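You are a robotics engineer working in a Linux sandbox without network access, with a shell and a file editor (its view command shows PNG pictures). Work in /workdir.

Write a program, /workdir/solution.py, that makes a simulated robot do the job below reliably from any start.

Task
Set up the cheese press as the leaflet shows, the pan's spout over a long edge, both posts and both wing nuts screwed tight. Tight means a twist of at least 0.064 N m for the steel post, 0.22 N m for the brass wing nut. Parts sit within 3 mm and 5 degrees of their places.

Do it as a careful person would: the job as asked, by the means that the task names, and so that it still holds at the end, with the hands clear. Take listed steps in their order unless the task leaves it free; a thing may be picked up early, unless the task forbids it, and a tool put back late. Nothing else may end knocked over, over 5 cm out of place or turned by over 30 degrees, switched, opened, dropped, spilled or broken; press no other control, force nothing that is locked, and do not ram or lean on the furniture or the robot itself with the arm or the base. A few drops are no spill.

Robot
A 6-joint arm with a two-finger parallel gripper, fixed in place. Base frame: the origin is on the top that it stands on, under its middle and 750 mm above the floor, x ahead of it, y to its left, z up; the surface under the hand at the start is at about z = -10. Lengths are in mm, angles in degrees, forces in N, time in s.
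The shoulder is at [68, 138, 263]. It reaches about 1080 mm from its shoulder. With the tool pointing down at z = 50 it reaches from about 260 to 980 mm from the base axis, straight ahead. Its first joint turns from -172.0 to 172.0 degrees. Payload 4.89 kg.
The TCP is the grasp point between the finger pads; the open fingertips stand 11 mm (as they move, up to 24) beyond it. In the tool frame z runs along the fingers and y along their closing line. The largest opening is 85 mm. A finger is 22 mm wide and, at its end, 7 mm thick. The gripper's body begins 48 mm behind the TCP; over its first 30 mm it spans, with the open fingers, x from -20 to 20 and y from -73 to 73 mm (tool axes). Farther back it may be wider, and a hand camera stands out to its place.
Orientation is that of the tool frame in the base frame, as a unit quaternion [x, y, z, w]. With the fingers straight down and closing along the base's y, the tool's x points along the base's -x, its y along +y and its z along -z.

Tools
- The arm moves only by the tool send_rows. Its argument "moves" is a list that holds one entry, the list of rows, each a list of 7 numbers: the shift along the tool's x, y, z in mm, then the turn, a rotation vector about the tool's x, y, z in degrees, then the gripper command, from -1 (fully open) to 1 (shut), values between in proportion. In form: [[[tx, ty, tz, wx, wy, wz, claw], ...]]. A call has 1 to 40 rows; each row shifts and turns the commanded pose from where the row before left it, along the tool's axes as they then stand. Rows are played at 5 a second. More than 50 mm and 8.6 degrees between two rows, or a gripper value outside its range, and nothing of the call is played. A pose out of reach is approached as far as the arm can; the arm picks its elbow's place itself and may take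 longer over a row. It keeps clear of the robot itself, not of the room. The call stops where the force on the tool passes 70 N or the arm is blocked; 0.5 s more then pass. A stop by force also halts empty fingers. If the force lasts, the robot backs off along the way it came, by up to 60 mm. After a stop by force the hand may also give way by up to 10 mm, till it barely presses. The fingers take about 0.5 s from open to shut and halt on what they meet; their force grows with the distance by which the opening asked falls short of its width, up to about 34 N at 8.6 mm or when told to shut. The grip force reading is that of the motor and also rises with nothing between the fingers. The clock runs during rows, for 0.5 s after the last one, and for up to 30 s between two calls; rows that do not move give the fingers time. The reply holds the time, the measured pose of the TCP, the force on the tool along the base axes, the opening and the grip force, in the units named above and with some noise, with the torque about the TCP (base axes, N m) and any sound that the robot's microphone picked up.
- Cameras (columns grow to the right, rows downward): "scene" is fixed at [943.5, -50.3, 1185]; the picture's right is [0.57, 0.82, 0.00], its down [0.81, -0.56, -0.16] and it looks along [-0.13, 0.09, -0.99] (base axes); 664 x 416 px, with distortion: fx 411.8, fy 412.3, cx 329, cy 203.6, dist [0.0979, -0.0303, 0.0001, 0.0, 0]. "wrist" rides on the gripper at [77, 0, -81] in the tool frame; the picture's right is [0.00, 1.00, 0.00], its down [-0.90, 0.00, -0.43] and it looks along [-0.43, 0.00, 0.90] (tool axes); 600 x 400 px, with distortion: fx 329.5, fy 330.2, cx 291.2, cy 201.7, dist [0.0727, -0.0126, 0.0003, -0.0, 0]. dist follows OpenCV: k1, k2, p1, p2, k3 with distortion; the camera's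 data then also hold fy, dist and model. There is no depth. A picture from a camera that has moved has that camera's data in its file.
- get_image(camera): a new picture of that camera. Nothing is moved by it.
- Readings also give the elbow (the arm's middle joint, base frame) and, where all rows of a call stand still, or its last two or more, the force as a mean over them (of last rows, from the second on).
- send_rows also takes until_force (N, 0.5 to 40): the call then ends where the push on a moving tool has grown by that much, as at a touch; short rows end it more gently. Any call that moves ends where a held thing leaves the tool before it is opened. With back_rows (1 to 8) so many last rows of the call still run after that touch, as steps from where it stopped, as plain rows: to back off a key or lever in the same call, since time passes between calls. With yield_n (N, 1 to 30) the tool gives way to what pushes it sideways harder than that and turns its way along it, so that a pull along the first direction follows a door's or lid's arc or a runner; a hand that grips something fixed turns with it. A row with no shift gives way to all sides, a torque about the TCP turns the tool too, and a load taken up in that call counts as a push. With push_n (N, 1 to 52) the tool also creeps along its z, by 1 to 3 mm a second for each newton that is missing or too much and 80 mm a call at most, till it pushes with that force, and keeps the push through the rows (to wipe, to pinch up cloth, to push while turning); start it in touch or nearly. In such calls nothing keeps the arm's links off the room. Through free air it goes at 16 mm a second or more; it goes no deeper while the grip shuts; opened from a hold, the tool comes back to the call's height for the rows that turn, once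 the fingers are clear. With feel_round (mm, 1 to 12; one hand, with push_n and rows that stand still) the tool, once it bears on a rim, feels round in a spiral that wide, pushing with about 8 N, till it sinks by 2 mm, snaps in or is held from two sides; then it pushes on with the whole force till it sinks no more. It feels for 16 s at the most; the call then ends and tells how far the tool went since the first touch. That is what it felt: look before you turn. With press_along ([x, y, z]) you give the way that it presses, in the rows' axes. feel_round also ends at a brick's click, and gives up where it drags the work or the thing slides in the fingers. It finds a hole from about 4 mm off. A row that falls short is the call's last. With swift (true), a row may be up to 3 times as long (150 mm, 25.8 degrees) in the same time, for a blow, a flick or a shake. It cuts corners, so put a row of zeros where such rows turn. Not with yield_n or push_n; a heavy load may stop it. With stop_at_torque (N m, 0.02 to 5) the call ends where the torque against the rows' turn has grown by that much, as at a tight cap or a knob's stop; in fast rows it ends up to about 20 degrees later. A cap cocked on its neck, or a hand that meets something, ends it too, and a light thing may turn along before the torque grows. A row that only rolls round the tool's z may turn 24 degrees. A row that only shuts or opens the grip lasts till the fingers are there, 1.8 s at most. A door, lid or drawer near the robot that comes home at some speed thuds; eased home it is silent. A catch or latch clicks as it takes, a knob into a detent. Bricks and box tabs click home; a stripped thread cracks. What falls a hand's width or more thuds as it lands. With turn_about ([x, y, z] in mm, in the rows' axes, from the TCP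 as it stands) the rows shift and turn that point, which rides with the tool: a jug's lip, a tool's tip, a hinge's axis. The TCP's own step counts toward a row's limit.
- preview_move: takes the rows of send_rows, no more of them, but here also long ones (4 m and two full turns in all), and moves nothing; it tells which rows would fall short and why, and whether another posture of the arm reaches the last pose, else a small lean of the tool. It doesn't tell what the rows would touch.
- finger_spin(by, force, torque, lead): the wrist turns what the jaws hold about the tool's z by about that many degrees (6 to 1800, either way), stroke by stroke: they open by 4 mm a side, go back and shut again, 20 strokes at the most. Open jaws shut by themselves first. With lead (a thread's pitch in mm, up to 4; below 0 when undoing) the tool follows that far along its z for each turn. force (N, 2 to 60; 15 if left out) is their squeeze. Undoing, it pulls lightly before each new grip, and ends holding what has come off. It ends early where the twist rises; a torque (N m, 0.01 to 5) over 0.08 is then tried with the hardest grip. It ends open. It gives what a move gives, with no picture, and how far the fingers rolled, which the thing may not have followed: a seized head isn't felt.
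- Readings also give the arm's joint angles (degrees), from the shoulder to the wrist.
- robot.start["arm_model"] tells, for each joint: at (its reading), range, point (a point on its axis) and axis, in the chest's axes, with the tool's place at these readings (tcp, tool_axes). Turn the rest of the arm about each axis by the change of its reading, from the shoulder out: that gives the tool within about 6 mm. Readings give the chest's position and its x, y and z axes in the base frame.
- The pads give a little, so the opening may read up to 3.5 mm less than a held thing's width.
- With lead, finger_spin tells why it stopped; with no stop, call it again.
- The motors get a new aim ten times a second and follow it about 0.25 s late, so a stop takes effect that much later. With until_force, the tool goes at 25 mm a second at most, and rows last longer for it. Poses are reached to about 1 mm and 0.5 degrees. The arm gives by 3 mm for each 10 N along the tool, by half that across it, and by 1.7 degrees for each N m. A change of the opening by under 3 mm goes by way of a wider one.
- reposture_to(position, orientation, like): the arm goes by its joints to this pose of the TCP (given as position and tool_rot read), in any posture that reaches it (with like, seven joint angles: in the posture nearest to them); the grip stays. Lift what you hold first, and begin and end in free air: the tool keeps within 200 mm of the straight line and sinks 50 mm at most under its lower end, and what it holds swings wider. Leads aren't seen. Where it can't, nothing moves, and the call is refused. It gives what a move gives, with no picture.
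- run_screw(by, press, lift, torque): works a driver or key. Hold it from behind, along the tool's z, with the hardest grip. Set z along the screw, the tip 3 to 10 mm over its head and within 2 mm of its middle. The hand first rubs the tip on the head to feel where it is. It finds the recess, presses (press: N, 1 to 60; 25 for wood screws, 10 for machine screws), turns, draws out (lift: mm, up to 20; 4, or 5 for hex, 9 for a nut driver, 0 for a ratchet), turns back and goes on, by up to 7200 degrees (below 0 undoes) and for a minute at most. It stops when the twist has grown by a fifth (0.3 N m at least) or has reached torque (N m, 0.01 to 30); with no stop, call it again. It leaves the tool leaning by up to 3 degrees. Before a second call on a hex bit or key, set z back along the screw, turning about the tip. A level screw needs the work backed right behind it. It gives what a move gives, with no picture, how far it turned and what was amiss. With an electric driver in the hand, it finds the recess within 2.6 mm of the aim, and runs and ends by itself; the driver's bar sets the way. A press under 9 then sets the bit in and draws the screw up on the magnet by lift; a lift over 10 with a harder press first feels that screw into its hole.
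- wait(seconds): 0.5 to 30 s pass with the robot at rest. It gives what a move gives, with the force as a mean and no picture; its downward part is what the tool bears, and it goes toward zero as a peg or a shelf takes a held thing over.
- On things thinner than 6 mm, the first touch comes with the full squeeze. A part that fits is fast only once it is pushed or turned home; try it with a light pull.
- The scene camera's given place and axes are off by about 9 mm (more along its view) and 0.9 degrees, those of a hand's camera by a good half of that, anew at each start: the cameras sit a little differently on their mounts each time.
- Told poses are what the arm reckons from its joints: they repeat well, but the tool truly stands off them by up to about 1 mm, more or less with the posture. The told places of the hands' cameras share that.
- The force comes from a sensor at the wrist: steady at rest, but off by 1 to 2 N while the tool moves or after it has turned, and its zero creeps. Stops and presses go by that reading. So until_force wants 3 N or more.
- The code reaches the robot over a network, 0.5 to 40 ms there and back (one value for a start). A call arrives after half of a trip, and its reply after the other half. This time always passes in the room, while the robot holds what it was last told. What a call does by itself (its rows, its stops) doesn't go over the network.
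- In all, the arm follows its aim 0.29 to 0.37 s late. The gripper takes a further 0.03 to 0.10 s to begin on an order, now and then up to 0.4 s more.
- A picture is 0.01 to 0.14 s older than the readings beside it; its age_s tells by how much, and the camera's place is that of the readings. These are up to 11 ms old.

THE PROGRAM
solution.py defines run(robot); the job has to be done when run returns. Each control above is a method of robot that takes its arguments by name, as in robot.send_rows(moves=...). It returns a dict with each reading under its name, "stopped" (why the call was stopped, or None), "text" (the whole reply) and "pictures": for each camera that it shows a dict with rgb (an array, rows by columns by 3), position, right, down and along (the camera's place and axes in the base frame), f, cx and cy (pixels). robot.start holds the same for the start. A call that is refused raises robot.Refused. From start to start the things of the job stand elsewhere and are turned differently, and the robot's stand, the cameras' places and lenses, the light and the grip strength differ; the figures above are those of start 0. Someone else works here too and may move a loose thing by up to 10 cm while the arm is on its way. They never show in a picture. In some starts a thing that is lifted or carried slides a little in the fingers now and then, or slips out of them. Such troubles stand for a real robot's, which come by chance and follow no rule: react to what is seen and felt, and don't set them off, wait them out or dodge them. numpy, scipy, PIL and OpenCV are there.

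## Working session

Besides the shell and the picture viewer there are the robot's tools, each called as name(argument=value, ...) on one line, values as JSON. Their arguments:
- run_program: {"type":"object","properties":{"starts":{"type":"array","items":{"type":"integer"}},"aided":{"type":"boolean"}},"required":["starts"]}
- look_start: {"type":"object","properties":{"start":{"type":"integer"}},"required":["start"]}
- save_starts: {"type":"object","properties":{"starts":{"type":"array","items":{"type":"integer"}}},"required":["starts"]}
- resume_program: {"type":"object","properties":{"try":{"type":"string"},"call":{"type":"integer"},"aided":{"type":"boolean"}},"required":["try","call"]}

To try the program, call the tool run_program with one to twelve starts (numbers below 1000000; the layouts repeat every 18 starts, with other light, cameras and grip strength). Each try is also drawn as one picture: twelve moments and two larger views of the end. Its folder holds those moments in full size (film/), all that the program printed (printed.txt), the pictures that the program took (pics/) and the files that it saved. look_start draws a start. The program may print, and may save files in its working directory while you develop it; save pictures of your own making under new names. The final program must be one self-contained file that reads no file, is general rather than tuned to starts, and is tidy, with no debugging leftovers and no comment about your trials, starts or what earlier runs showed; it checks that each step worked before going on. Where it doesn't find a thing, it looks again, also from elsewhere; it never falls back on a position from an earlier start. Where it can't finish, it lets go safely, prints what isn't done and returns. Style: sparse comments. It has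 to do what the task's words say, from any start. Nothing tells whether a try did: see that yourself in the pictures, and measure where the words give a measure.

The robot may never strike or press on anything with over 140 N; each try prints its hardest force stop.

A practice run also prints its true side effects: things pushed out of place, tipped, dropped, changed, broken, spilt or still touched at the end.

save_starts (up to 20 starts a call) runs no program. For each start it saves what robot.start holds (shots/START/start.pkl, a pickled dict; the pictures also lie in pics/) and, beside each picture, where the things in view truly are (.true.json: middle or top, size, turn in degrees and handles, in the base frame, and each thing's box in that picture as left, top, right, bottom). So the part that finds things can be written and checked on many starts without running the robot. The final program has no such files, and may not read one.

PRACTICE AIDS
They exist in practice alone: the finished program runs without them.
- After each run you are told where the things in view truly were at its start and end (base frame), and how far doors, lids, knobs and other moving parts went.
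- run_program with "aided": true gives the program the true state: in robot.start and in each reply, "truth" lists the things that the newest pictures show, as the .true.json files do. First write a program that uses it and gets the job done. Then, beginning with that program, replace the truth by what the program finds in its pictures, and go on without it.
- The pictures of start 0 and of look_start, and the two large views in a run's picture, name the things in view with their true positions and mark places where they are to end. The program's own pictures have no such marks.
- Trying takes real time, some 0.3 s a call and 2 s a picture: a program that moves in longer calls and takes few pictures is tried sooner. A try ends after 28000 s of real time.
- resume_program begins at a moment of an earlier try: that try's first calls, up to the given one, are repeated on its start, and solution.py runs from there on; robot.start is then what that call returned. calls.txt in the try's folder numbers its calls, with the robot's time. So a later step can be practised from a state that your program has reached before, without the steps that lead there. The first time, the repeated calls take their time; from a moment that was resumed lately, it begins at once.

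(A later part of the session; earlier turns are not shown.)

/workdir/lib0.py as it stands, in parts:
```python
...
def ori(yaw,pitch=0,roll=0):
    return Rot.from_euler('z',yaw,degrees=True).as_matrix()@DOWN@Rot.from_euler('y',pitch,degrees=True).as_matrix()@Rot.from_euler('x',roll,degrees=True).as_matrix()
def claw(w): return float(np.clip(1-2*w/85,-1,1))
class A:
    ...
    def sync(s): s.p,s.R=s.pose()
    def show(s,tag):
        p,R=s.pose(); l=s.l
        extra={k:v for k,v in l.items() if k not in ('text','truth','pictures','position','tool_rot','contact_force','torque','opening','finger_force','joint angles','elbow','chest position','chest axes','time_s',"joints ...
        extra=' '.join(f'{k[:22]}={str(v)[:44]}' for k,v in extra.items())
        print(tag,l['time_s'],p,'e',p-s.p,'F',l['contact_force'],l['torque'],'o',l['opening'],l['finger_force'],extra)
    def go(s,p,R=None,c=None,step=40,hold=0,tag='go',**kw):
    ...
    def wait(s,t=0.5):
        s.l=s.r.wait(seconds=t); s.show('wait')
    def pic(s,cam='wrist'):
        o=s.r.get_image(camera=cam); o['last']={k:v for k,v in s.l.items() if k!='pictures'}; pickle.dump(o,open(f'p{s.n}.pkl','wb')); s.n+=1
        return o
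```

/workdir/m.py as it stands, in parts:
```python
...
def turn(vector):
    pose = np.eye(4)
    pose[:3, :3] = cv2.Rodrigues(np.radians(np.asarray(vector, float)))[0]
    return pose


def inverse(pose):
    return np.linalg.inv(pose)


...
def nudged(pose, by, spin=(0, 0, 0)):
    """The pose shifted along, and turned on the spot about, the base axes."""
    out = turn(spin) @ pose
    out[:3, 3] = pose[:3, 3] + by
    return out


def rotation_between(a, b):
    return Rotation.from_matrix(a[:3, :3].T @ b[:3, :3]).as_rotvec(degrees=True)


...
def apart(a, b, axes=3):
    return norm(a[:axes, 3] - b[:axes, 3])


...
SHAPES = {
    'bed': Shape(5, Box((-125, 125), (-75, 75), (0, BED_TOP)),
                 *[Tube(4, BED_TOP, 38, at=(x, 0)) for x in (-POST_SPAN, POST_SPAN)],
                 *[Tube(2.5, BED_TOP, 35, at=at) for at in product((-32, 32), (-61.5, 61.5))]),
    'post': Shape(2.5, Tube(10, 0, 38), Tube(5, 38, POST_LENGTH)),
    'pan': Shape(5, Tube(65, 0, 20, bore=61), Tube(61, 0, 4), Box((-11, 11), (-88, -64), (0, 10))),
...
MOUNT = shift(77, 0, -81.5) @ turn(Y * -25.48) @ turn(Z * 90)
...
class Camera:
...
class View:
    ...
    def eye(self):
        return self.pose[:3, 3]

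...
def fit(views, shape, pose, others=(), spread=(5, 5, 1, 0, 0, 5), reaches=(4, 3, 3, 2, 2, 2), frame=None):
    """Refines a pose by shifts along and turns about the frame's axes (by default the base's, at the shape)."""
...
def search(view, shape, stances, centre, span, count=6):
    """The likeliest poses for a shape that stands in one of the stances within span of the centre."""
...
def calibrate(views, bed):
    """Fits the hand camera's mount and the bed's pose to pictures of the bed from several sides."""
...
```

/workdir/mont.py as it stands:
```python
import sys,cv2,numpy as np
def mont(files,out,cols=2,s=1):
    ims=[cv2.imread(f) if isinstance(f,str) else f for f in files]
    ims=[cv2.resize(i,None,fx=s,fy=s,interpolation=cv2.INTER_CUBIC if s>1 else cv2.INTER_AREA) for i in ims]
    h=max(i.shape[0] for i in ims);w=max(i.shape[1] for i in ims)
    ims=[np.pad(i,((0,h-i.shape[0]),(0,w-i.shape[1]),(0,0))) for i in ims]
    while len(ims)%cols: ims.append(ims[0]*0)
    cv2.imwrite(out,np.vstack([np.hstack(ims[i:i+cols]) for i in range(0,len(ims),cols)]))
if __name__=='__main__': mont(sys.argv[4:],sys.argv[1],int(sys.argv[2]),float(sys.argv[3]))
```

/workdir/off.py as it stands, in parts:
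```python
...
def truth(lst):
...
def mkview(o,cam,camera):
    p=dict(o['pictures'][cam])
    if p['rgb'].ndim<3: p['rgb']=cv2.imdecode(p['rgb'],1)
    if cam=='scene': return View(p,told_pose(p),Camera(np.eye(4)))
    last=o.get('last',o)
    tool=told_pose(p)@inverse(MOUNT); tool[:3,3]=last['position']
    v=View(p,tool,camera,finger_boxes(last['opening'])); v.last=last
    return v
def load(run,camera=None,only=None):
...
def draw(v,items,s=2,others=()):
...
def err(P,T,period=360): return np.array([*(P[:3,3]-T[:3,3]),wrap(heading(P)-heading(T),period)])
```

View /workdir/v/a.png

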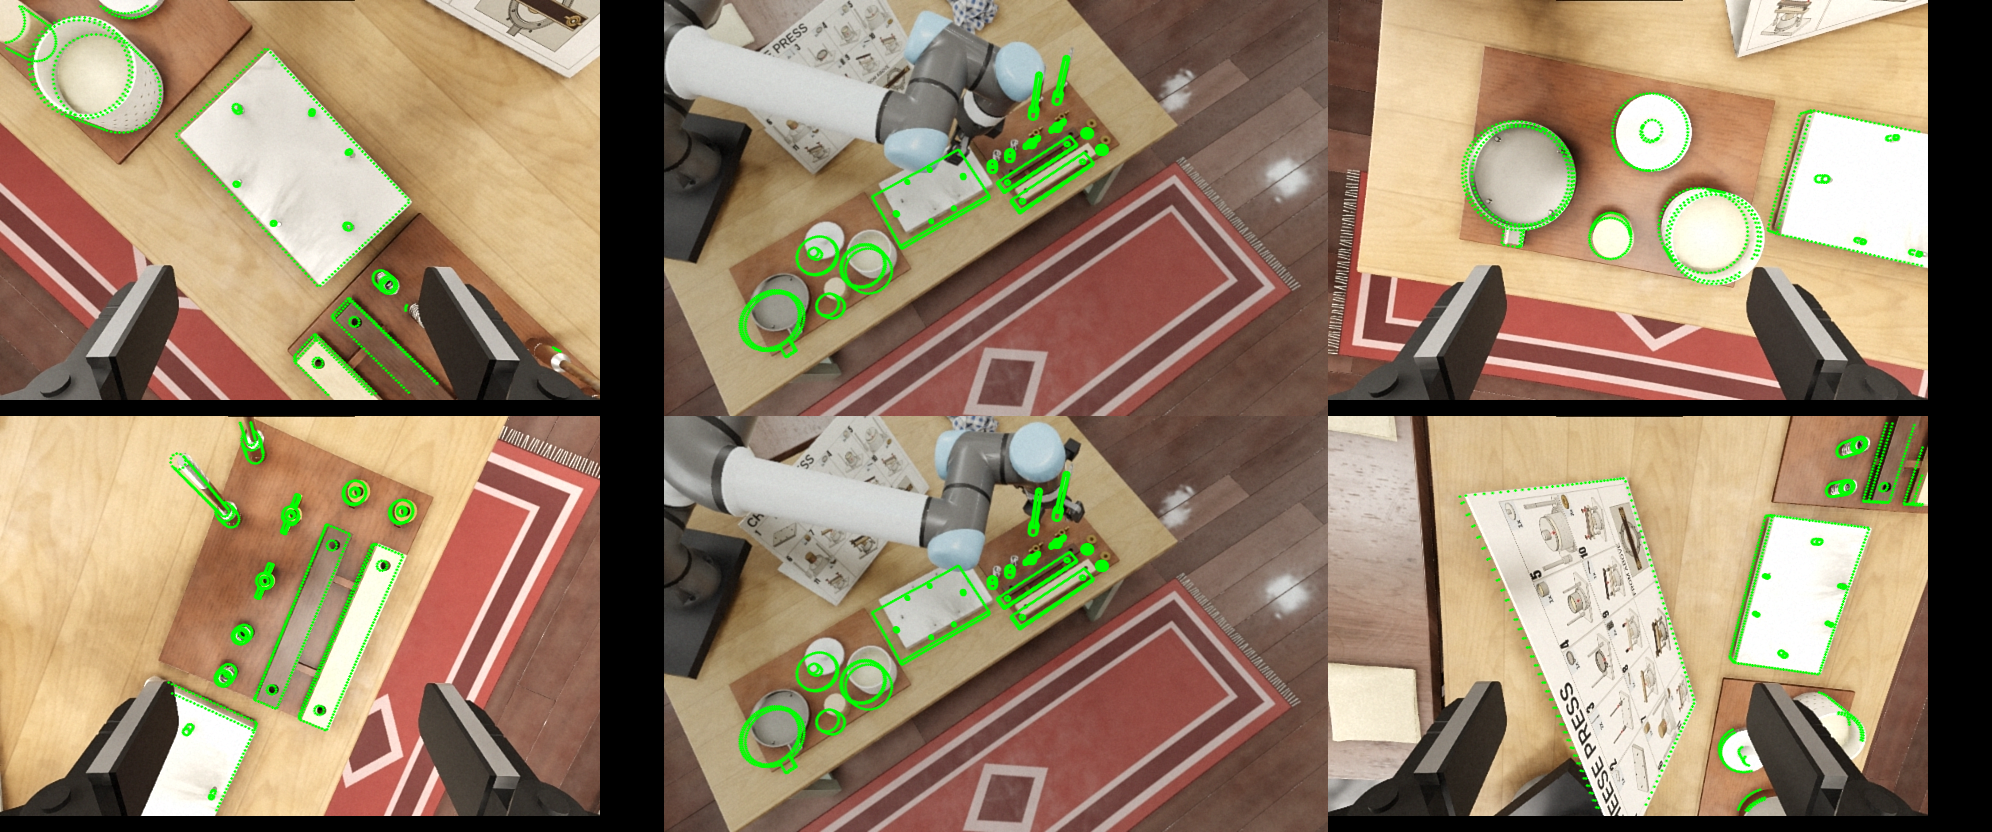

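```bash
cd /workdir && cat > t.py <<'E'
from off import *
ims=[]
for s in range(18):
    o=pickle.load(open(f'shots/{s}/start.pkl','rb'))
    import json
    T=json.load(open(f'shots/{s}/pics/000_scene.true.json'))
    if s==0: print(type(T), T.keys() if isinstance(T,dict) else T[0])
    T=truth(T['things'] if isinstance(T,dict) else T)
    v=mkview(o,'scene',None)
    B=[P for k,P in T if k=='bed'][0]
    t=time.time()
    c=search(v,SHAPES['bed'],[turn(Z*a) for a in range(0,180,3)],np.array([600,0,0]),550,8)
    r=[fit([v],SHAPES['bed'],P,spread=(10,10,10,0,0,5)) for P in c]
    r.sort(key=lambda a:-a.score)
    print(s,round(time.time()-t,1),[(round(a.score,2),int(apart(a.pose,B,2))) for a in r], err(r[0].pose,B,180))
    ims.append(draw(v,[('bed',a.pose,(0,255,0) if i==0 else (0,0,255)) for i,a in enumerate(r[:3])],1))
mont(ims[:9],'v/a.png',3,1)
E
python3 t.py
```

```text
<class 'dict'> dict_keys(['time_s', 'things'])
0 2.7 [(np.float64(0.62), 29), (np.float64(0.62), 30), (np.float64(0.49), 284), (np.float64(0.42), 528), (np.float64(0.39), 63), (np.float64(0.38), 18), (np.float64(0.38), 261), (np.float64(0.31), 186)] [-13.95 -25.95   6.41   0.24]
1 3.3 [(np.float64(0.55), 35), (np.float64(0.42), 280), (np.float64(0.4), 338), (np.float64(0.37), 407), (np.float64(0.36), 448), (np.float64(0.32), 308), (np.float64(0.32), 304), (np.float64(0.32), 317)] [ 5.17 35.56 -2.02 -0.65]
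2 2.7 [(np.float64(0.57), 21), (np.float64(0.44), 326), (np.float64(0.43), 257), (np.float64(0.4), 291), (np.float64(0.36), 305), (np.float64(0.35), 298), (np.float64(0.3), 23), (np.float64(0.28), 34)] [20.08  6.81 24.22 -0.06]
3 2.8 [(np.float64(0.62), 19), (np.float64(0.44), 310), (np.float64(0.43), 323), (np.float64(0.42), 296), (np.float64(0.41), 331), (np.float64(0.41), 280), (np.float64(0.36), 345), (np.float64(0.34), 30)] [-18.59   6.13  -1.44  -0.76]
4 4.2 [(np.float64(0.62), 21), (np.float64(0.47), 280), (np.float64(0.45), 294), (np.float64(0.38), 42), (np.float64(0.38), 263), (np.float64(0.37), 16), (np.float64(0.36), 51), (np.float64(0.31), 75)] [-13.7  -16.95   2.16  -0.12]
5 2.2 [(np.float64(0.61), 18), (np.float64(0.44), 714), (np.float64(0.42), 324), (np.float64(0.38), 367), (np.float64(0.38), 301), (np.float64(0.37), 310), (np.float64(0.33), 320), (np.float64(0.31), 286)] [ 2.65 18.81  8.78 -0.06]
6 3.4 [(np.float64(0.57), 21), (np.float64(0.41), 306), (np.float64(0.38), 348), (np.float64(0.35), 313), (np.float64(0.34), 43), (np.float64(0.32), 32), (np.float64(0.3), 33), (np.float64(0.29), 283)] [20.72 -3.42  2.14  0.18]
7 2.2 [(np.float64(0.59), 29), (np.float64(0.44), 268), (np.float64(0.43), 282), (np.float64(0.4), 311), (np.float64(0.4), 347), (np.float64(0.38), 254), (np.float64(0.37), 275), (np.float64(0.36), 382)] [-21.87 -19.82   0.19   0.33]
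8 2.3 [(np.float64(0.52), 2), (np.float64(0.45), 295), (np.float64(0.39), 251), (np.float64(0.39), 441), (np.float64(0.37), 368), (np.float64(0.36), 549), (np.float64(0.35), 327), (np.float64(0.27), 278)] [ 2.76 -0.99  2.23 -0.13]
9 2.9 [(np.float64(0.61), 35), (np.float64(0.47), 277), (np.float64(0.43), 243), (np.float64(0.4), 583), (np.float64(0.37), 557), (np.float64(0.36), 216), (np.float64(0.35), 510), (np.float64(0.29), 254)] [-19.62 -29.98   8.97  -0.83]
10 2.7 [(np.float64(0.57), 3), (np.float64(0.4), 247), (np.float64(0.38), 284), (np.float64(0.35), 253), (np.float64(0.34), 12), (np.float64(0.34), 256), (np.float64(0.28), 337), (np.float64(0.28), 271)] [-2.97  2.55 -1.71  0.3 ]
11 2.9 [(np.float64(0.67), 12), (np.float64(0.43), 12), (np.float64(0.43), 296), (np.float64(0.39), 286), (np.float64(0.37), 283), (np.float64(0.36), 31), (np.float64(0.35), 347), (np.float64(0.29), 268)] [  8.77   9.59 -14.37   0.2 ]
12 3.7 [(np.float64(0.59), 15), (np.float64(0.5), 333), (np.float64(0.48), 389), (np.float64(0.42), 145), (np.float64(0.41), 327), (np.float64(0.4), 142), (np.float64(0.4), 303), (np.float64(0.35), 364)] [ 1.32 15.61 15.96  0.57]
13 1.6 [(np.float64(0.59), 9), (np.float64(0.48), 160), (np.float64(0.43), 538), (np.float64(0.41), 541), (np.float64(0.39), 548), (np.float64(0.39), 282), (np.float64(0.37), 257), (np.float64(0.35), 342)] [-3.06 -8.74 10.96  0.08]
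14 1.7 [(np.float64(0.55), 9), (np.float64(0.47), 256), (np.float64(0.46), 250), (np.float64(0.46), 228), (np.float64(0.46), 241), (np.float64(0.46), 228), (np.float64(0.46), 226), (np.float64(0.45), 236)] [-8.01 -5.17 10.29 -0.67]
15 1.9 [(np.float64(0.57), 7), (np.float64(0.44), 151), (np.float64(0.44), 275), (np.float64(0.44), 289), (np.float64(0.43), 392), (np.float64(0.41), 557), (np.float64(0.36), 25), (np.float64(0.35), 226)] [-0.11 -7.28 16.32  0.29]
16 1.6 [(np.float64(0.56), 13), (np.float64(0.55), 13), (np.float64(0.41), 316), (np.float64(0.37), 263), (np.float64(0.34), 289), (np.float64(0.31), 365), (np.float64(0.29), 302), (np.float64(0.29), 273)] [ 5.82 12.07 15.35 -0.18]
17 2.7 [(np.float64(0.57), 11), (np.float64(0.5), 330), (np.float64(0.49), 342), (np.float64(0.46), 428), (np.float64(0.46), 445), (np.float64(0.42), 358), (np.float64(0.39), 303), (np.float64(0.36), 283)] [  5.25 -10.02  -0.79  -0.97]
```

```bash
cd /workdir && cat > t.py <<'E'
from off import *
rng=np.random.default_rng(0)
for s in (1,2,6,12):
    for name,sel in (('all',slice(-8,None)),('high',slice(-8,-4)),('low',slice(-4,None))):
        cam=Camera(MOUNT)
        V=[v for v in load(f'runs/010_start{s}',cam) if v.cam=='wrist']
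        B=[P for k,P in V[0].truth if k=='bed'][0]
        B0=nudged(B,[*rng.normal(0,3,2),rng.normal(0,6)],Z*1)
        t=time.time()
        r=calibrate(V[sel],B0)
        d=inverse(MOUNT)@cam.mount
        print(s,name,round(time.time()-t,1),'score %.2f'%r.score,err(r.pose,B,180),d[:3,3],rotation_between(np.eye(4),d))
    if s==1: mont([draw(v,[('bed',r.pose)],1.5) for v in V[-4:]],'v/a.png',2,1)
E
python3 t.py
```

```text
1 all 0.5 score 0.54 [ 0.23  0.65 -1.43  0.14] [-1.8   0.76  0.15] [ 0.1  -0.2  -0.41]
1 high 0.2 score 0.56 [ 0.27  0.68 -1.94 -0.21] [-1.77 -0.55  0.39] [-0.1  -0.24 -0.05]
1 low 0.2 score 0.59 [ 0.24  0.58 -1.31  0.17] [-1.61  1.52  0.11] [ 0.25 -0.24 -0.46]
2 all 0.5 score 0.38 [-0.84  0.07 -0.07  0.36] [-2.89  0.49  0.51] [-0.71 -0.19 -0.14]
2 high 0.2 score 0.58 [-1.01  0.16  0.76  0.12] [-2.53  3.31 -0.07] [-0.29 -0.27  0.11]
2 low 0.2 score 0.54 [-0.74  0.25 -2.   -0.13] [-1.62  2.09  3.06] [-0.34 -0.48  0.3 ]
6 all 0.3 score 0.25 [-1.22 -0.07 -4.23  0.24] [ 1.33 -3.7   5.17] [ 0.73 -0.77 -0.03]
6 high 0.2 score 0.51 [-1.27 -0.13 -2.13  0.8 ] [ 0.24 -4.72  2.56] [ 0.49 -0.53 -0.63]
6 low 0.2 score 0.29 [-1.43  0.43 -7.    0.08] [ 1.56 -0.33  8.96] [ 1.56 -0.79  0.22]
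12 all 0.4 score 0.51 [-0.63 -0.53 -1.56  0.21] [ 4.9  -3.38  5.45] [-0.16 -0.32 -0.32]
12 high 0.2 score 0.53 [-0.68 -0.52 -1.48 -0.06] [ 4.02 -2.81  5.11] [-0.08 -0.21 -0.03]
12 low 0.2 score 0.52 [-0.58 -0.48 -1.63  0.41] [ 4.78 -3.14  5.64] [-0.09 -0.27 -0.5 ]
```

View /workdir/v/a.png

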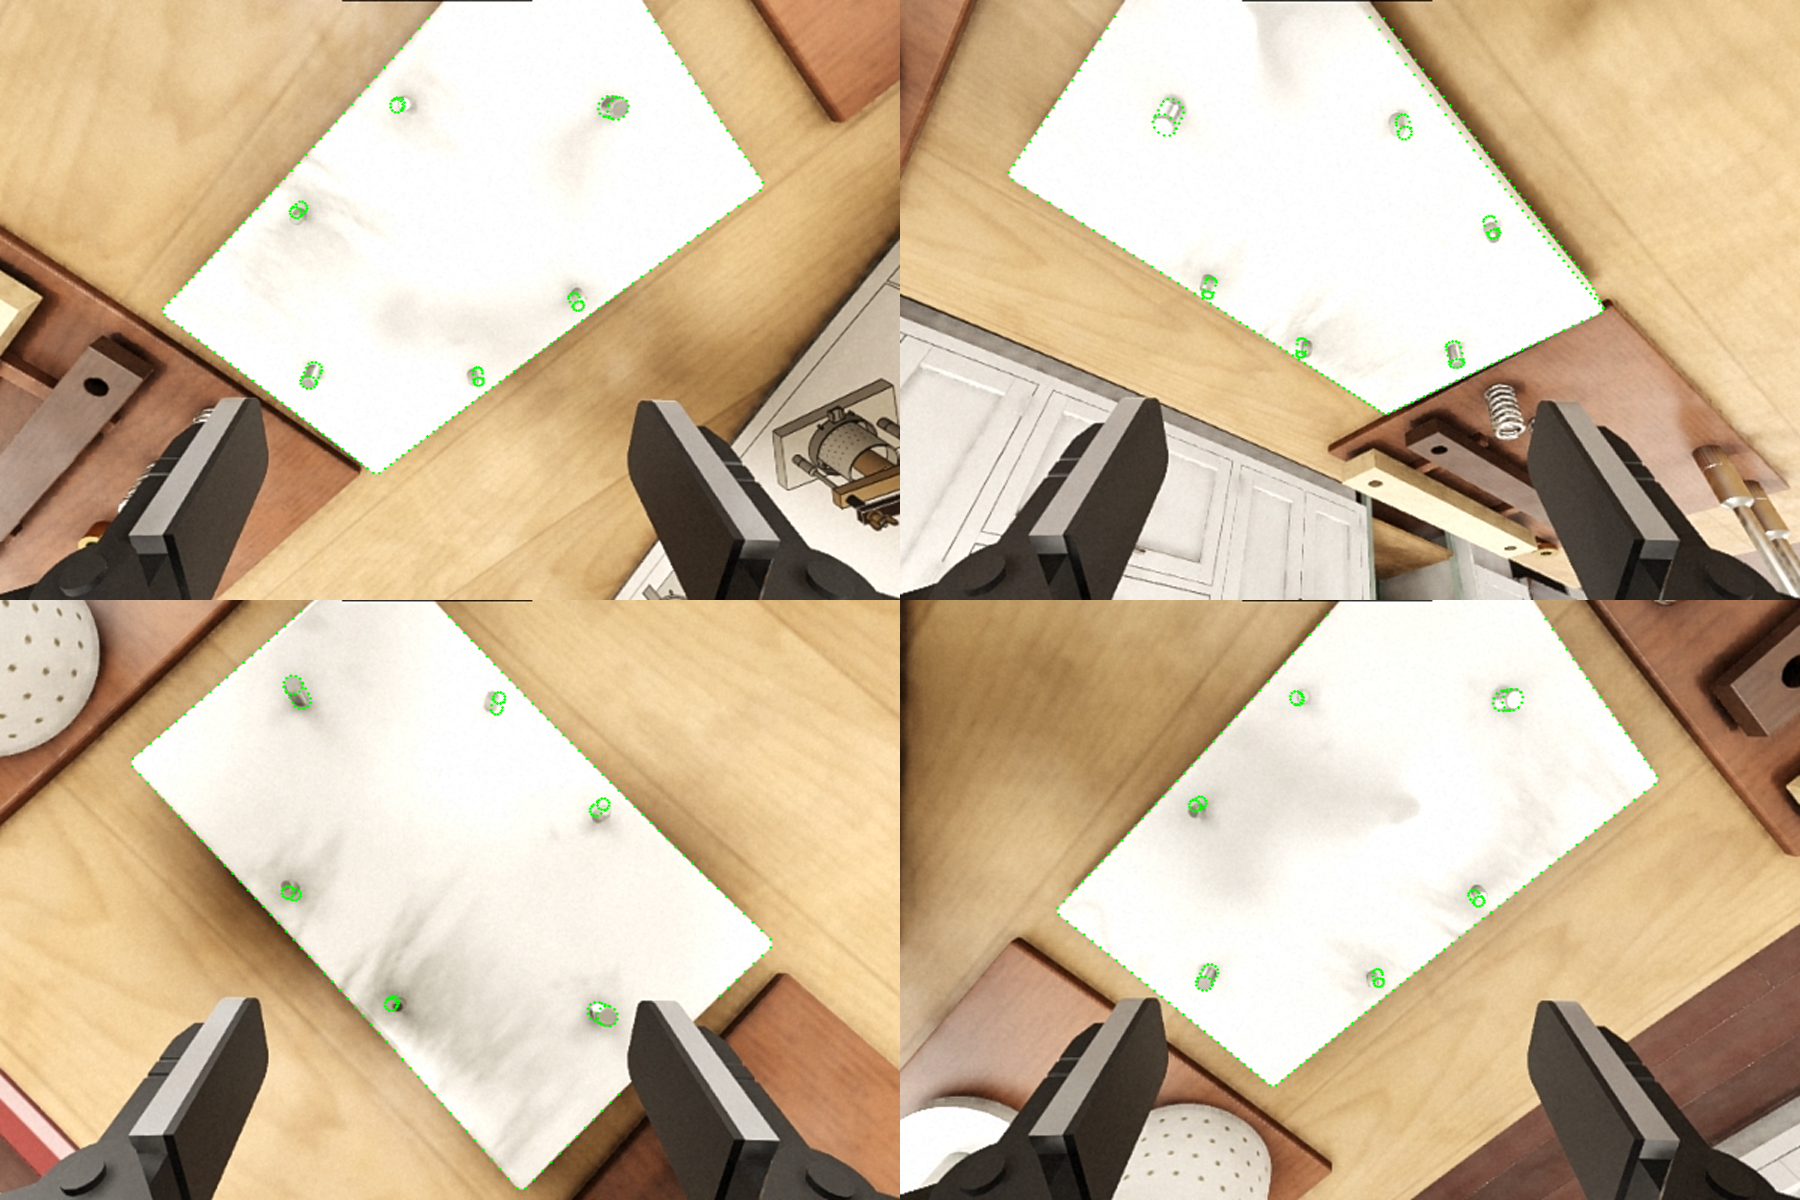

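```bash
cd /workdir && sed -i 's/if s==1: mont/if s==6: mont/' t.py && python3 t.py >/dev/null; python3 - <<'E'
from off import *
for s in (1,2,6,12):
    V=load(f'runs/010_start{s}')
    print(V[0].focal,V[0].centre,V[0].lens,[v.o['pictures'][v.cam]['age_s'] for v in V])
E
```

```text
[329.5 330.2] [291.2 201.7] [ 0.07 -0.01  0.   -0.    0.  ] [0.037, 0.023, 0.045, 0.031, 0.03, 0.022, 0.018, 0.028, 0.024, 0.043, 0.045, 0.031, 0.02, 0.039]
[554.5 555.2] [329.  203.6] [ 0.1  -0.03  0.    0.    0.  ] [0.077, 0.082, 0.096, 0.092, 0.082, 0.086, 0.077, 0.091, 0.081, 0.097, 0.078, 0.084, 0.098]
[529.3 529.9] [329.  203.6] [ 0.1  -0.03  0.    0.    0.  ] [0.04, 0.019, 0.039, 0.018, 0.047, 0.031, 0.042, 0.029, 0.026, 0.038, 0.022, 0.044, 0.031]
[329.5 330.2] [291.2 201.7] [ 0.07 -0.01  0.   -0.    0.  ] [0.098, 0.086, 0.091, 0.097, 0.086, 0.099, 0.082, 0.097, 0.085, 0.092, 0.093, 0.088, 0.089, 0.096]
```

View /workdir/v/a.png

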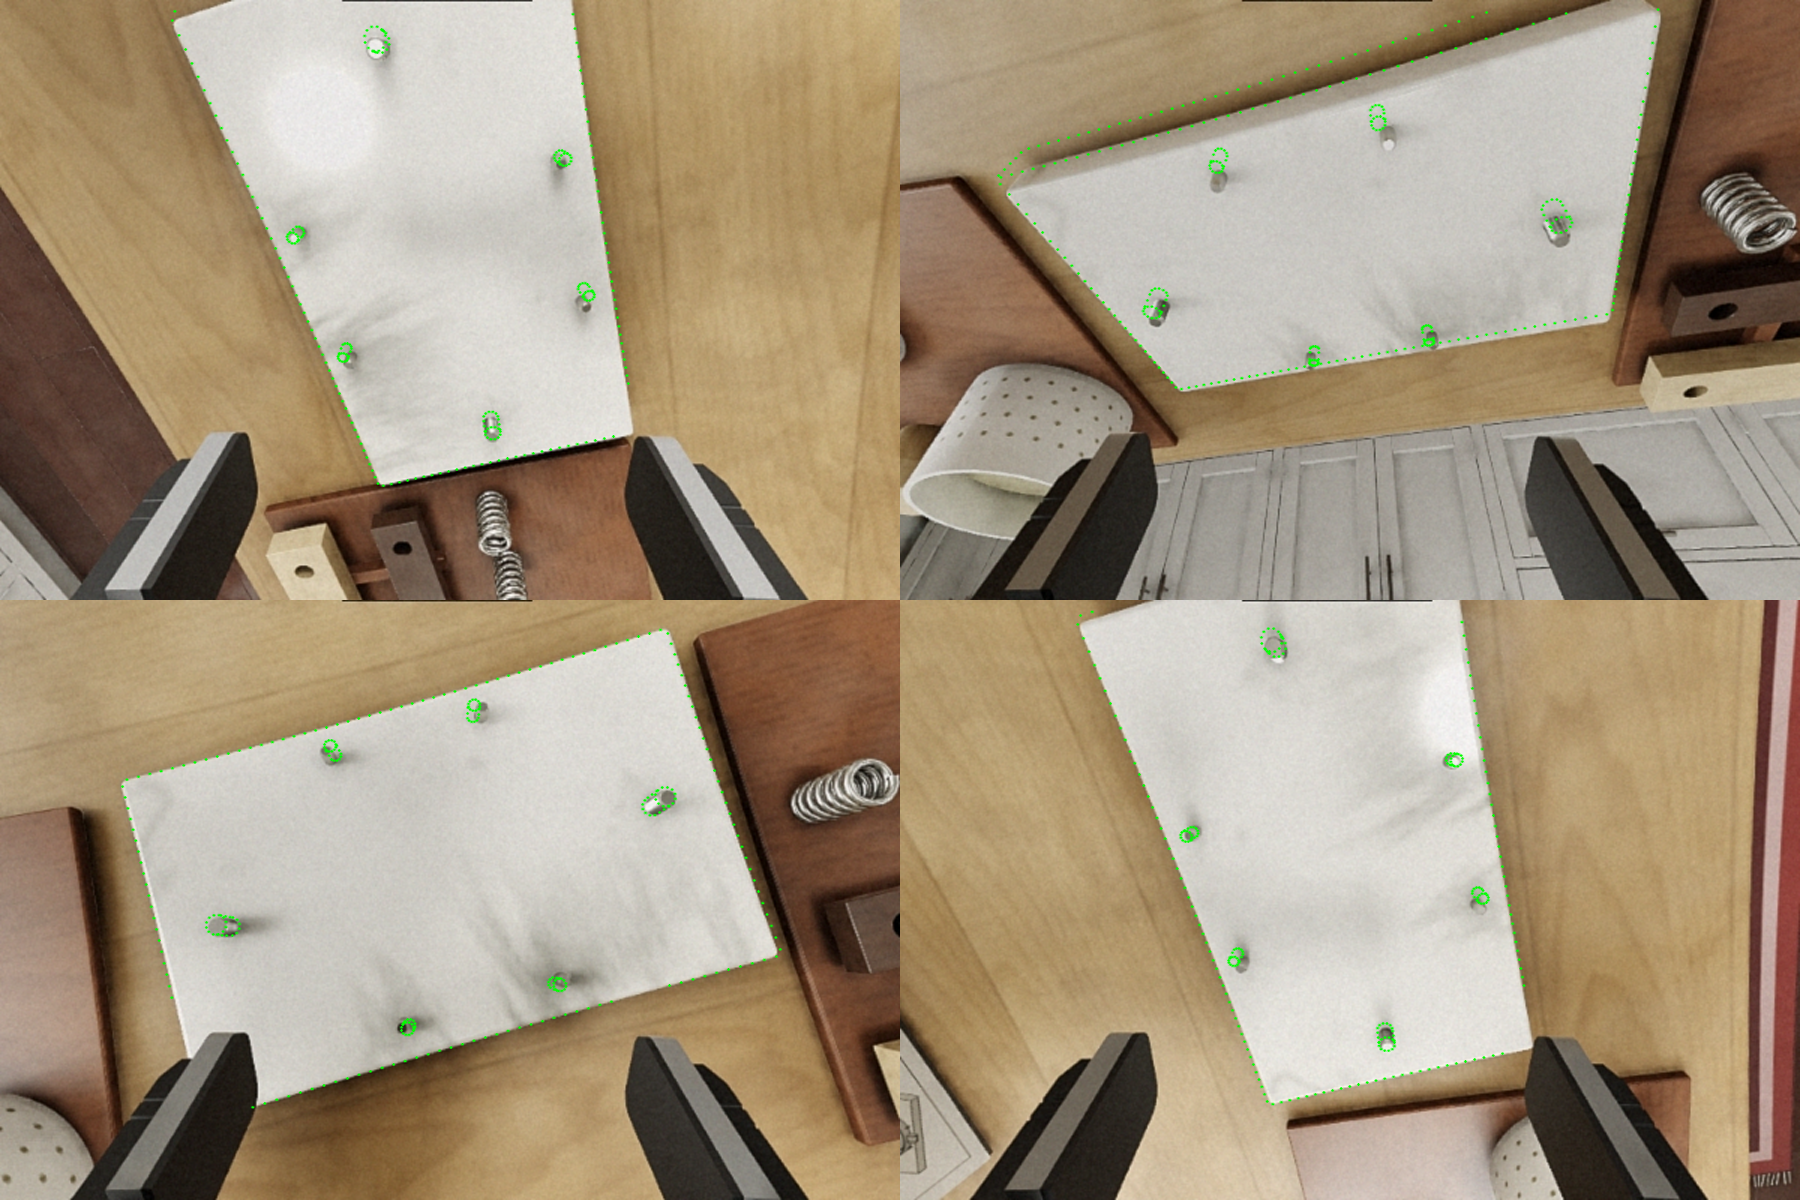

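```bash
cd /workdir && cat lib0.py && tail -n 45 runs/009_start0/solution.py && tail -n 42 runs/009_start0/calls.txt | cut -c1-200 && tail -n 30 runs/009_start0/printed.txt | cut -c1-260
```

```text
import numpy as np, pickle, time, os
from scipy.spatial.transform import Rotation as Rot
np.set_printoptions(precision=2,suppress=True,linewidth=200)
DOWN=np.diag([-1.,1,-1])
def ori(yaw,pitch=0,roll=0):
    return Rot.from_euler('z',yaw,degrees=True).as_matrix()@DOWN@Rot.from_euler('y',pitch,degrees=True).as_matrix()@Rot.from_euler('x',roll,degrees=True).as_matrix()
def claw(w): return float(np.clip(1-2*w/85,-1,1))
class A:
    def __init__(s,r): s.r=r; s.l=r.start; s.n=0; s.sync(); s.c=claw(s.l['opening']) if s.l['finger_force']<5 else 1
    def pose(s): return np.array(s.l['position']),Rot.from_quat(s.l['tool_rot']).as_matrix()
    def sync(s): s.p,s.R=s.pose()
    def show(s,tag):
        p,R=s.pose(); l=s.l
        extra={k:v for k,v in l.items() if k not in ('text','truth','pictures','position','tool_rot','contact_force','torque','opening','finger_force','joint angles','elbow','chest position','chest axes','time_s',"joints allow a turn about the tool's z of") and v is not None and not k.startswith('stopped in')}
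        extra=' '.join(f'{k[:22]}={str(v)[:44]}' for k,v in extra.items())
        print(tag,l['time_s'],p,'e',p-s.p,'F',l['contact_force'],l['torque'],'o',l['opening'],l['finger_force'],extra)
    def go(s,p,R=None,c=None,step=40,hold=0,tag='go',**kw):
        if c is not None: s.c=c
        R=s.R if R is None else R
        p0,R0=s.p,s.R; p=np.array(p,float)
        w=Rot.from_matrix(R0.T@R).as_rotvec(degrees=True)
        n=int(max(1,np.ceil(np.linalg.norm(p-p0)/step),np.ceil(np.linalg.norm(w)/8)))
        rows=[];Rc=R0
        for i in range(n):
            rows.append([*(Rc.T@(p-p0)/n),*(w/n),s.c]); Rc=Rc@Rot.from_rotvec(w/n,degrees=True).as_matrix()
        rows+=[[0]*6+[s.c]]*hold
        s.l=s.r.send_rows(moves=[[list(map(float,r)) for r in rows]],**kw)
        s.p,s.R=p,R
        if tag: s.show(tag)
        if s.l['stopped'] or 'out of reach' in s.l['text'] or 'push_n' in kw or 'yield_n' in kw: s.sync()
    def wait(s,t=0.5):
        s.l=s.r.wait(seconds=t); s.show('wait')
    def pic(s,cam='wrist'):
        o=s.r.get_image(camera=cam); o['last']={k:v for k,v in s.l.items() if k!='pictures'}; pickle.dump(o,open(f'p{s.n}.pkl','wb')); s.n+=1
        return o
    def pic(s,cam='wrist'):
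        o=s.r.get_image(camera=cam); o['last']={k:v for k,v in s.l.items() if k!='pictures'}; pickle.dump(o,open(f'p{s.n}.pkl','wb')); s.n+=1
        return o
def run(robot):
    a=A(robot)
    def tr(k):
        T=[t for t in a.pic()['truth']+a.pic('scene')['truth'] if any(q in t['name'] for q in k.split()) and abs(t['centre'][1]+43)<130]
        print('   T',*{f"{t['name'].split()[-1]} {t['centre'][:2]} y{t['yaw']} t{t['tilt']} {t['foot_top_z']}" for t in T});return T
    def call(name,**kw):
        a.l=getattr(robot,name)(**kw);a.show(name);a.sync()
    def unroll():
        j=a.l['joint angles'];y=j[0]-j[6];a.go(a.p,ori(y/2),tag='');a.go(a.p,ori(0),tag='')
    def pp(name,src,y0,w,dst,y1,hi,down,f=3):
        print('==',name)
        a.go([a.p[0],a.p[1],270],tag='');unroll()
        a.go([min(src[0],790),src[1],260],ori(y0),c=claw(w),tag='')
        a.go([*src[:2],src[2]+60],tag='');a.pic()
        a.go(src,step=10,tag='',hold=1);a.go(a.p,c=claw(w-14),tag='');a.go(a.p,c=1,hold=3,tag='grip')
        a.go(a.p+[0,0,50],step=8,hold=3,tag='lift');a.pic()
        a.go([min(src[0],760)-(30 if name=='post' else 0),src[1]*.9,hi],step=20,tag='')
        a.go([*dst[:2],hi],ori(y1),step=25,tag='');a.go(dst,step=12,hold=3,tag='over')
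        a.go(2*a.p-a.pose()[0],hold=2,tag='trim');tr(name)
        a.go(a.p-[0,0,down],step=max(1,down/39),until_force=f,tag='down');tr(name)
    u=np.array([-.0872,.9962]);v=np.array([.9962,.0872]);c=np.array([710,-43])
    for k,src in enumerate(([678,390],[678,310])):
        pp('post',[*src,173],0,30,[*(c+u*95*(2*k-1)),208],0,390,20)
        call('finger_spin',by=1800,force=20,torque=0.1,lead=1.25)
        if k:
            for t in (.15,.25,.5): call('finger_spin',by=90,force=20,torque=t,lead=1.25)
        tr('post bed');a.go(a.p,c=claw(30),tag='')
    pp('pan',[*(np.array([821,-488])-v*75),28],95,20,[*(c-v*63.5),60],95,240,20);a.go(a.p,c=claw(14),tag='');tr('pan')
    pp('mold',[*(np.array([813,-257])-v*48.5),77],95,20,[*(c-v*48.5),120],95,300,30);a.go(a.p,c=claw(14),tag='');tr('mold')
    pp('follower',[716,-349,38],95,45,[*c,135],95,260,60);a.go(a.p,c=claw(36),tag='');tr('follower')
    pp('pusher',[848,-363,42],0,70,[*c,160],95,260,60);a.go(a.p,c=claw(60),tag='');tr('pusher')
    pp('maple',[868,230,30],90,54,[*c,230],95,240,100);a.go(a.p,c=claw(54),tag='');tr('maple')
    for k,y in enumerate((130,185)):
        pp('spring',[745,y,34],0,40,[*(c+u*95*(2*k-1)),241],5,250,80);a.go(a.p,c=claw(34),tag='');tr('spring')
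    pp('yoke',[804,230,28],90,48,[*c,228],95,240,50);a.go(a.p,c=claw(54),tag='');tr('yoke')
    for k,x in enumerate((806,866)):
        pp('washer',[x,393,25],90,44,[*(c+u*95*(2*k-1)),225],5,240,40);a.go(a.p,c=claw(40),tag='');tr('washer')
    for k,y in enumerate((255,340)):
        pp('nut',[745,y,24],90,40,[*(c+u*95*(2*k-1)),231],5,240,30)
        a.go(a.p,hold=2,push_n=8,feel_round=3);tr('nut')
        for y in (-80,-160): a.go(a.p,ori(y),push_n=4,stop_at_torque=.15,hold=2)
        a.go(a.p,c=claw(60),tag='');tr('nut')
296 583.2 s send_rows
297 583.2 s get_image
298 583.2 s get_image
299 585.3 s send_rows
300 585.3 s get_image
301 585.3 s get_image
302 590.8 s send_rows
303 590.9 s get_image
304 590.9 s get_image
305 594.1 s send_rows
306 597.1 s send_rows
307 598.8 s send_rows
308 598.8 s get_image
309 598.8 s get_image
310 599.8 s send_rows
311 602.7 s send_rows
312 605.3 s send_rows
313 609.1 s send_rows
314 611.6 s send_rows
315 611.6 s get_image
316 613.6 s send_rows
317 614.6 s send_rows
318 616.2 s send_rows
319 618.8 s send_rows
320 618.9 s get_image
321 621.3 s send_rows
322 624.1 s send_rows
323 625.5 s send_rows
324 626.7 s send_rows
325 626.8 s get_image
326 626.8 s get_image
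327 631.0 s send_rows
328 631.0 s get_image
329 631.0 s get_image
330 636.0 s send_rows
331 636.0 s get_image
332 636.0 s get_image
333 639.2 s send_rows
334 642.2 s send_rows
335 643.7 s send_rows
336 643.7 s get_image
337 643.7 s get_image
   T washer [703.0, 51.0] y5.0 t1 [205.0, 211.0] washer [717.0, -138.0] y15.0 t4 [169.0, 176.0]
down 558.8 [702.   51.7 220.2] e [ 0.87  0.02 34.3 ] F [-0.1, -0.3, 0.1] [0.01, 0.01, -0.01] o 25.8 34.6 stopped=stopped in row 7: the force on the tool chan
   T washer [717.0, -137.0] y15.0 t4 [169.0, 176.0] washer [703.0, 52.0] y5.0 t1 [200.0, 206.0]
   T washer [702.0, 51.0] y29.0 t6 [152.0, 160.0] washer [718.0, -137.0] y15.0 t6 [172.0, 180.0]
== nut
grip 571.9 [745.8 254.3  24.1] e [ 0.8 -0.7  0.1] F [-0.2, -0.9, 3.5] [0.12, -0.01, 0.03] o 18.7 33.6 mean force=[-0.25, -1.0, 3.44]
lift 574.5 [745.4 254.1  73.8] e [ 0.4 -0.9 -0.2] F [-0.3, -1.1, 1.9] [0.13, -0.03, 0.0] o 18.7 34.2 mean force=[-0.38, -1.07, 2.01]
over 582.0 [ 716.8 -137.5  231.2] e [-1.48  0.14  0.2 ] F [0.0, 0.1, 0.0] [-0.02, -0.02, -0.01] o 18.7 33.7 mean force=[0.15, 0.03, -0.18]
trim 583.2 [ 719.1 -137.7  231.2] e [-0.67  0.08  0.4 ] F [-0.1, -0.2, -0.1] [0.03, -0.02, -0.01] o 18.7 34.0 mean force=[0.1, 0.01, -0.26]
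   T yoke [710.0, -43.0] y95.0 t6 [139.0, 175.0] nut [720.0, -138.0] y5.0 t1 [205.0, 227.0]
down 585.3 [ 719.3 -137.5  227.6] e [-0.47  0.28 26.8 ] F [-0.2, -0.1, 0.2] [0.02, -0.02, 0.01] o 18.7 33.7 stopped=stopped in row 7: the force on the tool chan
   T yoke [710.0, -43.0] y95.0 t6 [139.0, 175.0] nut [720.0, -138.0] y5.0 t1 [201.0, 224.0]
go 590.8 [ 716.7 -137.4  216.5] e [ -2.6   0.1 -11.1] F [0.6, 0.0, 1.0] [-0.02, 0.11, -0.01] o 18.7 33.8 stopped=stopped in row 3: it sank and bears again, o mean force=[-0.5, -0.1, 6.14] the tool went since th=[-2.6, 0.2, -11.1]
   T nut [718.0, -138.0] y6.0 t0 [190.0, 212.0] yoke [710.0, -43.0] y95.0 t6 [138.0, 176.0]
go 594.1 [ 717.6 -136.5  216.2] e [ 0.9  0.9 -0.3] F [1.3, 3.6, 3.6] [-0.18, 0.12, -0.01] o 18.7 34.1 mean force=[1.43, 3.59, 3.33]
go 597.1 [ 719.  -137.4  215.5] e [ 1.4 -0.9 -0.7] F [7.6, 2.9, 2.5] [-0.28, -0.1, -0.04] o 18.7 33.7 mean force=[7.57, 3.11, 2.41]
   T yoke [709.0, -43.0] y95.0 t6 [139.0, 176.0] nut [718.0, -138.0] y-159.0 t0 [190.0, 212.0]
== nut
grip 616.2 [742.2 340.1  22.4] e [-2.8  0.1 -1.6] F [1.8, -1.2, 8.3] [0.16, -0.21, 0.03] o 18.7 34.1 mean force=[1.77, -1.07, 8.22]
lift 618.8 [740.3 339.8  68.2] e [-4.7 -0.2 -5.8] F [-0.2, -0.6, 2.0] [0.08, -0.03, 0.02] o 18.7 34.3 mean force=[-0.25, -0.73, 2.15]
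over 625.5 [699.3  51.5 226. ] e [-2.42 -0.14 -5.  ] F [-0.1, -0.1, -0.1] [0.02, -0.01, 0.0] o 18.7 34.1 mean force=[0.17, -0.06, -0.32]
trim 626.7 [701.5  51.1 230.8] e [-2.63 -0.68 -5.2 ] F [0.0, 0.1, -0.3] [-0.01, -0.02, 0.0] o 18.7 33.2 mean force=[-0.02, 0.06, -0.42]
   T yoke [709.0, -43.0] y95.0 t6 [139.0, 176.0] nut [702.0, 51.0] y5.0 t0 [206.0, 229.0] nut [718.0, -138.0] y-159.0 t0 [190.0, 212.0]
down 631.0 [701.7  51.6 214.3] e [-2.43 -0.18  8.3 ] F [0.4, -0.1, 0.4] [0.07, 0.05, 0.02] o 18.7 33.8 stopped=stopped in row 18: the force on the tool cha
   T nut [702.0, 51.0] y6.0 t0 [190.0, 212.0] yoke [709.0, -43.0] y95.0 t6 [139.0, 176.0] nut [718.0, -138.0] y-159.0 t0 [190.0, 212.0]
go 636.0 [701.4  51.6 214.2] e [-0.3  0.  -0.1] F [1.6, 0.3, 0.3] [0.01, -0.03, 0.01] o 18.7 33.9 stopped=stopped in row 3: it sank and bears again, o mean force=[-1.53, -0.16, 7.63] the tool went since th=[-0.5, 0.0, -0.1]
   T yoke [709.0, -43.0] y95.0 t6 [139.0, 176.0] nut [702.0, 51.0] y5.0 t0 [190.0, 212.0] nut [718.0, -138.0] y-159.0 t0 [190.0, 212.0]
go 639.2 [701.8  51.9 213.9] e [ 0.4  0.3 -0.3] F [1.8, 4.0, 2.4] [-0.17, 0.04, -0.01] o 18.7 34.0 mean force=[1.64, 3.76, 3.07]
go 642.2 [702.2  51.6 213.7] e [ 0.4 -0.3 -0.2] F [4.0, 2.8, 2.1] [-0.12, 0.01, -0.04] o 18.7 33.7 mean force=[3.48, 2.79, 2.81]
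   T nut [702.0, 51.0] y-160.0 t0 [190.0, 212.0] yoke [710.0, -43.0] y94.0 t6 [138.0, 176.0] nut [718.0, -138.0] y-159.0 t0 [190.0, 212.0]
```

```bash
cd /workdir && grep -n "finger_spin" runs/009_start0/printed.txt | cut -c1-400; cp solution.py /tmp/keep.py; cp lib0.py solution.py; cat >> solution.py <<'E'
def run(robot):
    a=A(robot)
    def tr(k):
        T=[t for t in robot.get_image(camera='wrist')['truth'] if any(q in t['name'] for q in k.split()) and abs(t['centre'][1]+43)<130]
        print('   T',*{f"{t['name'].split()[-1]} {t['centre'][:2]} y{t['yaw']} t{t['tilt']} {t['foot_top_z']}" for t in T});return T
    def roll(deg,dz=0,hold=0,tag='roll',rate=22.5,**kw):
        n=int(np.ceil(abs(deg)/rate))
        a.l=robot.send_rows(moves=[[[0,0,dz/n,0,0,deg/n,a.c]]*n+[[0]*6+[a.c]]*hold],**kw);a.sync()
        if tag: a.show(tag+' j6=%s'%a.l['joint angles'][6])
    def grip(w):
        a.c=claw(w);a.l=robot.send_rows(moves=[[[0]*6+[a.c]]])
    a.go(a.p+[0,0,40],hold=1);a.sync()
    a.go([718,-137.8,254],ori(-159),hold=1);a.sync();a.go([718,-137.8,215],ori(-159),step=10,hold=1);a.sync()
    for i in range(16):
        grip(58);roll(-180,tag='');grip(0)
        roll(180,0.75,stop_at_torque=0.15)
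        tr('nut yoke maple')
        if a.l['stopped']: break
    for t in (.1,.1,.1,.2,.2,.3,.5):
        roll(30,0,hold=3,rate=1.5,stop_at_torque=t);print(a.l['text'][:300]);a.wait();tr('nut yoke post bed')
    a.pic()
E
```

```text
9:finger_spin 89.8 [ 717.9 -137.8  192.4] e [-0.6 -0.2 -3.2] F [0.5, 1.1, -3.7] [-0.13, 0.07, -0.04] o 15.6 0.0 mean force=[0.41, 1.12, -3.62] fingers rolled=1070.0 strokes=7
19:finger_spin 182.4 [702.1  51.6 198.5] e [ 0.7  0.3 -5.4] F [0.3, 1.4, -3.8] [-0.2, 0.05, -0.05] o 15.6 0.1 mean force=[0.39, 1.38, -3.86] fingers rolled=1060.0 strokes=7
20:finger_spin 201.5 [702.2  51.5 198. ] e [ 0.1 -0.1 -0.5] F [0.2, 1.6, -3.5] [-0.23, 0.04, -0.05] o 15.6 0.0 mean force=[0.26, 1.53, -3.64] fingers rolled=90.0 strokes=2
21:finger_spin 214.1 [702.2  51.6 197.6] e [ 0.   0.1 -0.4] F [0.0, 1.1, -4.1] [-0.16, 0.01, -0.05] o 15.6 0.0 mean force=[0.02, 1.33, -4.07] fingers rolled=90.0 strokes=2
22:finger_spin 233.5 [702.3  51.7 197.2] e [ 0.1  0.1 -0.4] F [-0.1, 1.2, -3.6] [-0.17, -0.02, -0.05] o 15.6 0.0 mean force=[-0.04, 0.96, -3.56] fingers rolled=90.0 strokes=2
```

resume_program(try="009_start0", call=337, aided=true)

```text
start 0: the program ran to its end; ended at 803 s after 105 calls; force stops 0; side effects: press washer2 is still touched; press nut1 is still touched; picture: runs/011_start0/film.png
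truly, at the start (base frame, mm): marble press bed middle [710.0, -43.0, 9.0], turned 95.0 degrees; drip pan middle [821.0, -488.0, 8.0], turned 95.0 degrees; cheese mold middle [813.0, -257.0, 33.0], turned 95.0 degrees; follower disc middle [716.0, -349.0, 15.0], turned 95.0 degrees; pusher block middle [848.0, -363.0, 21.0], turned 95.0 degrees; maple press bar middle [868.0, 230.0, 14.0], turned 90.0 degrees; coil spring middle [745.0, 130.0, 14.0], turned 90.0 degrees; coil spring middle [745.0, 185.0, 14.0], turned 90.0 degrees; walnut yoke middle [804.0, 230.0, 12.0], turned 90.0 degrees; brass washer middle [866.0, 393.0, 8.0], turned 90.0 degrees; brass washer middle [806.0, 393.0, 8.0], turned 90.0 degrees; steel post middle [678.0, 310.0, 91.0], turned 90.0 degrees; brass wing nut middle [745.0, 255.0, 9.0], turned 90.0 degrees; steel post middle [678.0, 390.0, 91.0], turned 90.0 degrees; brass wing nut middle [745.0, 340.0, 9.0], turned 90.0 degrees; cheese press leaflet middle [361.0, -150.0, 123.0], turned 90.0 degrees
truly, at the end (base frame, mm): marble press bed middle [713.0, -178.0, 12.0], turned 44.0 degrees; drip pan middle [720.0, -186.0, 28.0], turned 45.0 degrees; cheese mold middle [713.0, -178.0, 57.0], turned 44.0 degrees; follower disc middle [714.0, -178.0, 81.0], turned 44.0 degrees; pusher block middle [715.0, -178.0, 96.0], turned 139.0 degrees; maple press bar middle [712.0, -181.0, 128.0], turned 44.0 degrees; coil spring middle [642.0, -247.0, 142.0], turned 45.0 degrees; coil spring middle [777.0, 86.0, 0.0], turned -179.0 degrees; walnut yoke middle [711.0, -180.0, 160.0], turned 44.0 degrees; brass washer middle [780.0, -114.0, 163.0], turned -28.0 degrees; brass washer middle [642.0, -246.0, 174.0], turned -36.0 degrees; steel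 post middle [780.0, -113.0, 113.0], turned -14.0 degrees; brass wing nut middle [642.0, -247.0, 189.0], turned 122.0 degrees; steel post middle [643.0, -246.0, 108.0], turned 59.0 degrees; brass wing nut middle [778.0, -115.0, 205.0], turned 150.0 degrees; cheese press leaflet middle [361.0, -150.0, 123.0], turned 90.0 degrees
 637.2]
wait 783.9 [ 688.1 -195.9  205.9] e [ 0.  -0.1  0. ] F [12.4, 13.0, 7.9] [0.14, -0.08, -0.05] o 19.7 34.0 mean force=[12.51, 12.91, 7.93]
   T post [771.0, -20.0] y7.0 t0 [16.0, 201.0] yoke [730.0, -106.0] y64.0 t5 [142.0, 174.0] bed [730.0, -106.0] y65.0 t0 [-10.0, 28.0] nut [771.0, -20.0] y170.0 t0 [190.0, 212.0]
roll j6=175.4 789.1 [ 673.4 -216.9  206.1] e [0. 0. 0.] F [15.3, 12.3, 8.4] [0.06, -0.15, -0.03] o 19.7 34.2 mean force=[15.11, 12.3, 8.18]
time_s: 789.1
position: [673.4, -216.9, 206.1]
tool_rot: [0.949, -0.283, -0.006, -0.138]
contact_force: [15.3, 12.3, 8.4]
mean force: [15.11, 12.3, 8.18]
torque: [0.06, -0.15, -0.03]
opening: 19.7
finger_force: 34.2
joint angles: [-36.9, 28.4, 0.0, 90.0, 112.2, 75.3, 175.4]
elbow: [226.0, -116.0, 63
wait 790.2 [ 673.4 -216.9  206.1] e [0. 0. 0.] F [14.9, 12.3, 8.3] [0.09, -0.18, -0.06] o 19.7 33.7 mean force=[15.11, 12.35, 8.23]
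   T nut [793.0, -62.0] y157.0 t0 [190.0, 212.0] bed [735.0, -137.0] y52.0 t0 [-10.0, 28.0] post [793.0, -62.0] y-6.0 t0 [16.0, 201.0] yoke [734.0, -137.0] y51.0 t5 [142.0, 174.0]
roll j6=175.5 795.4 [ 655.3 -236.8  205.6] e [0. 0. 0.] F [11.0, 13.9, 10.2] [0.04, 0.02, 0.0] o 20.1 33.6 mean force=[11.04, 14.0, 10.09]
time_s: 795.4
position: [655.3, -236.8, 205.6]
tool_rot: [0.93, -0.32, -0.025, -0.18]
contact_force: [11.0, 13.9, 10.2]
mean force: [11.04, 14.0, 10.09]
torque: [0.04, 0.02, 0.0]
opening: 20.1
finger_force: 33.6
joint angles: [-40.8, 28.8, 0.0, 89.4, 107.5, 71.9, 175.5]
elbow: [220.0, -128.9, 634.9]
wait 796.4 [ 655.3 -236.8  205.6] e [0. 0. 0.] F [10.8, 14.0, 10.1] [0.01, -0.01, -0.01] o 20.1 33.7 mean force=[10.93, 14.03, 10.07]
   T nut [780.0, -84.0] y156.0 t0 [190.0, 212.0] post [780.0, -84.0] y-8.0 t0 [16.0, 201.0] yoke [719.0, -157.0] y49.0 t5 [142.0, 174.0] bed [719.0, -157.0] y50.0 t0 [-10.0, 28.0]
roll j6=175.6 801.7 [ 639.9 -255.7  205.4] e [0. 0. 0.] F [14.7, 12.2, 7.1] [0.24, -0.23, -0.06] o 20.4 33.6 mean force=[14.69, 12.26, 7.2]
time_s: 801.7
position: [639.9, -255.7, 205.4]
tool_rot: [0.908, -0.355, -0.043, -0.219]
contact_force: [14.7, 12.2, 7.1]
mean force: [14.69, 12.26, 7.2]
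torque: [0.24, -0.23, -0.06]
opening: 20.4
finger_force: 33.6
joint angles: [-44.2, 29.5, 0.0, 88.4, 102.8, 68.9, 175.6]
elbow: [215.0, -140.9, 63
wait 802.7 [ 639.9 -255.7  205.4] e [0. 0. 0.] F [14.7, 12.2, 7.2] [0.23, -0.21, -0.06] o 20.4 33.4 mean force=[14.74, 12.19, 7.23]
   T nut [778.0, -115.0] y150.0 t1 [194.0, 216.0] post [780.0, -113.0] y-14.0 t1 [20.0, 206.0]
```

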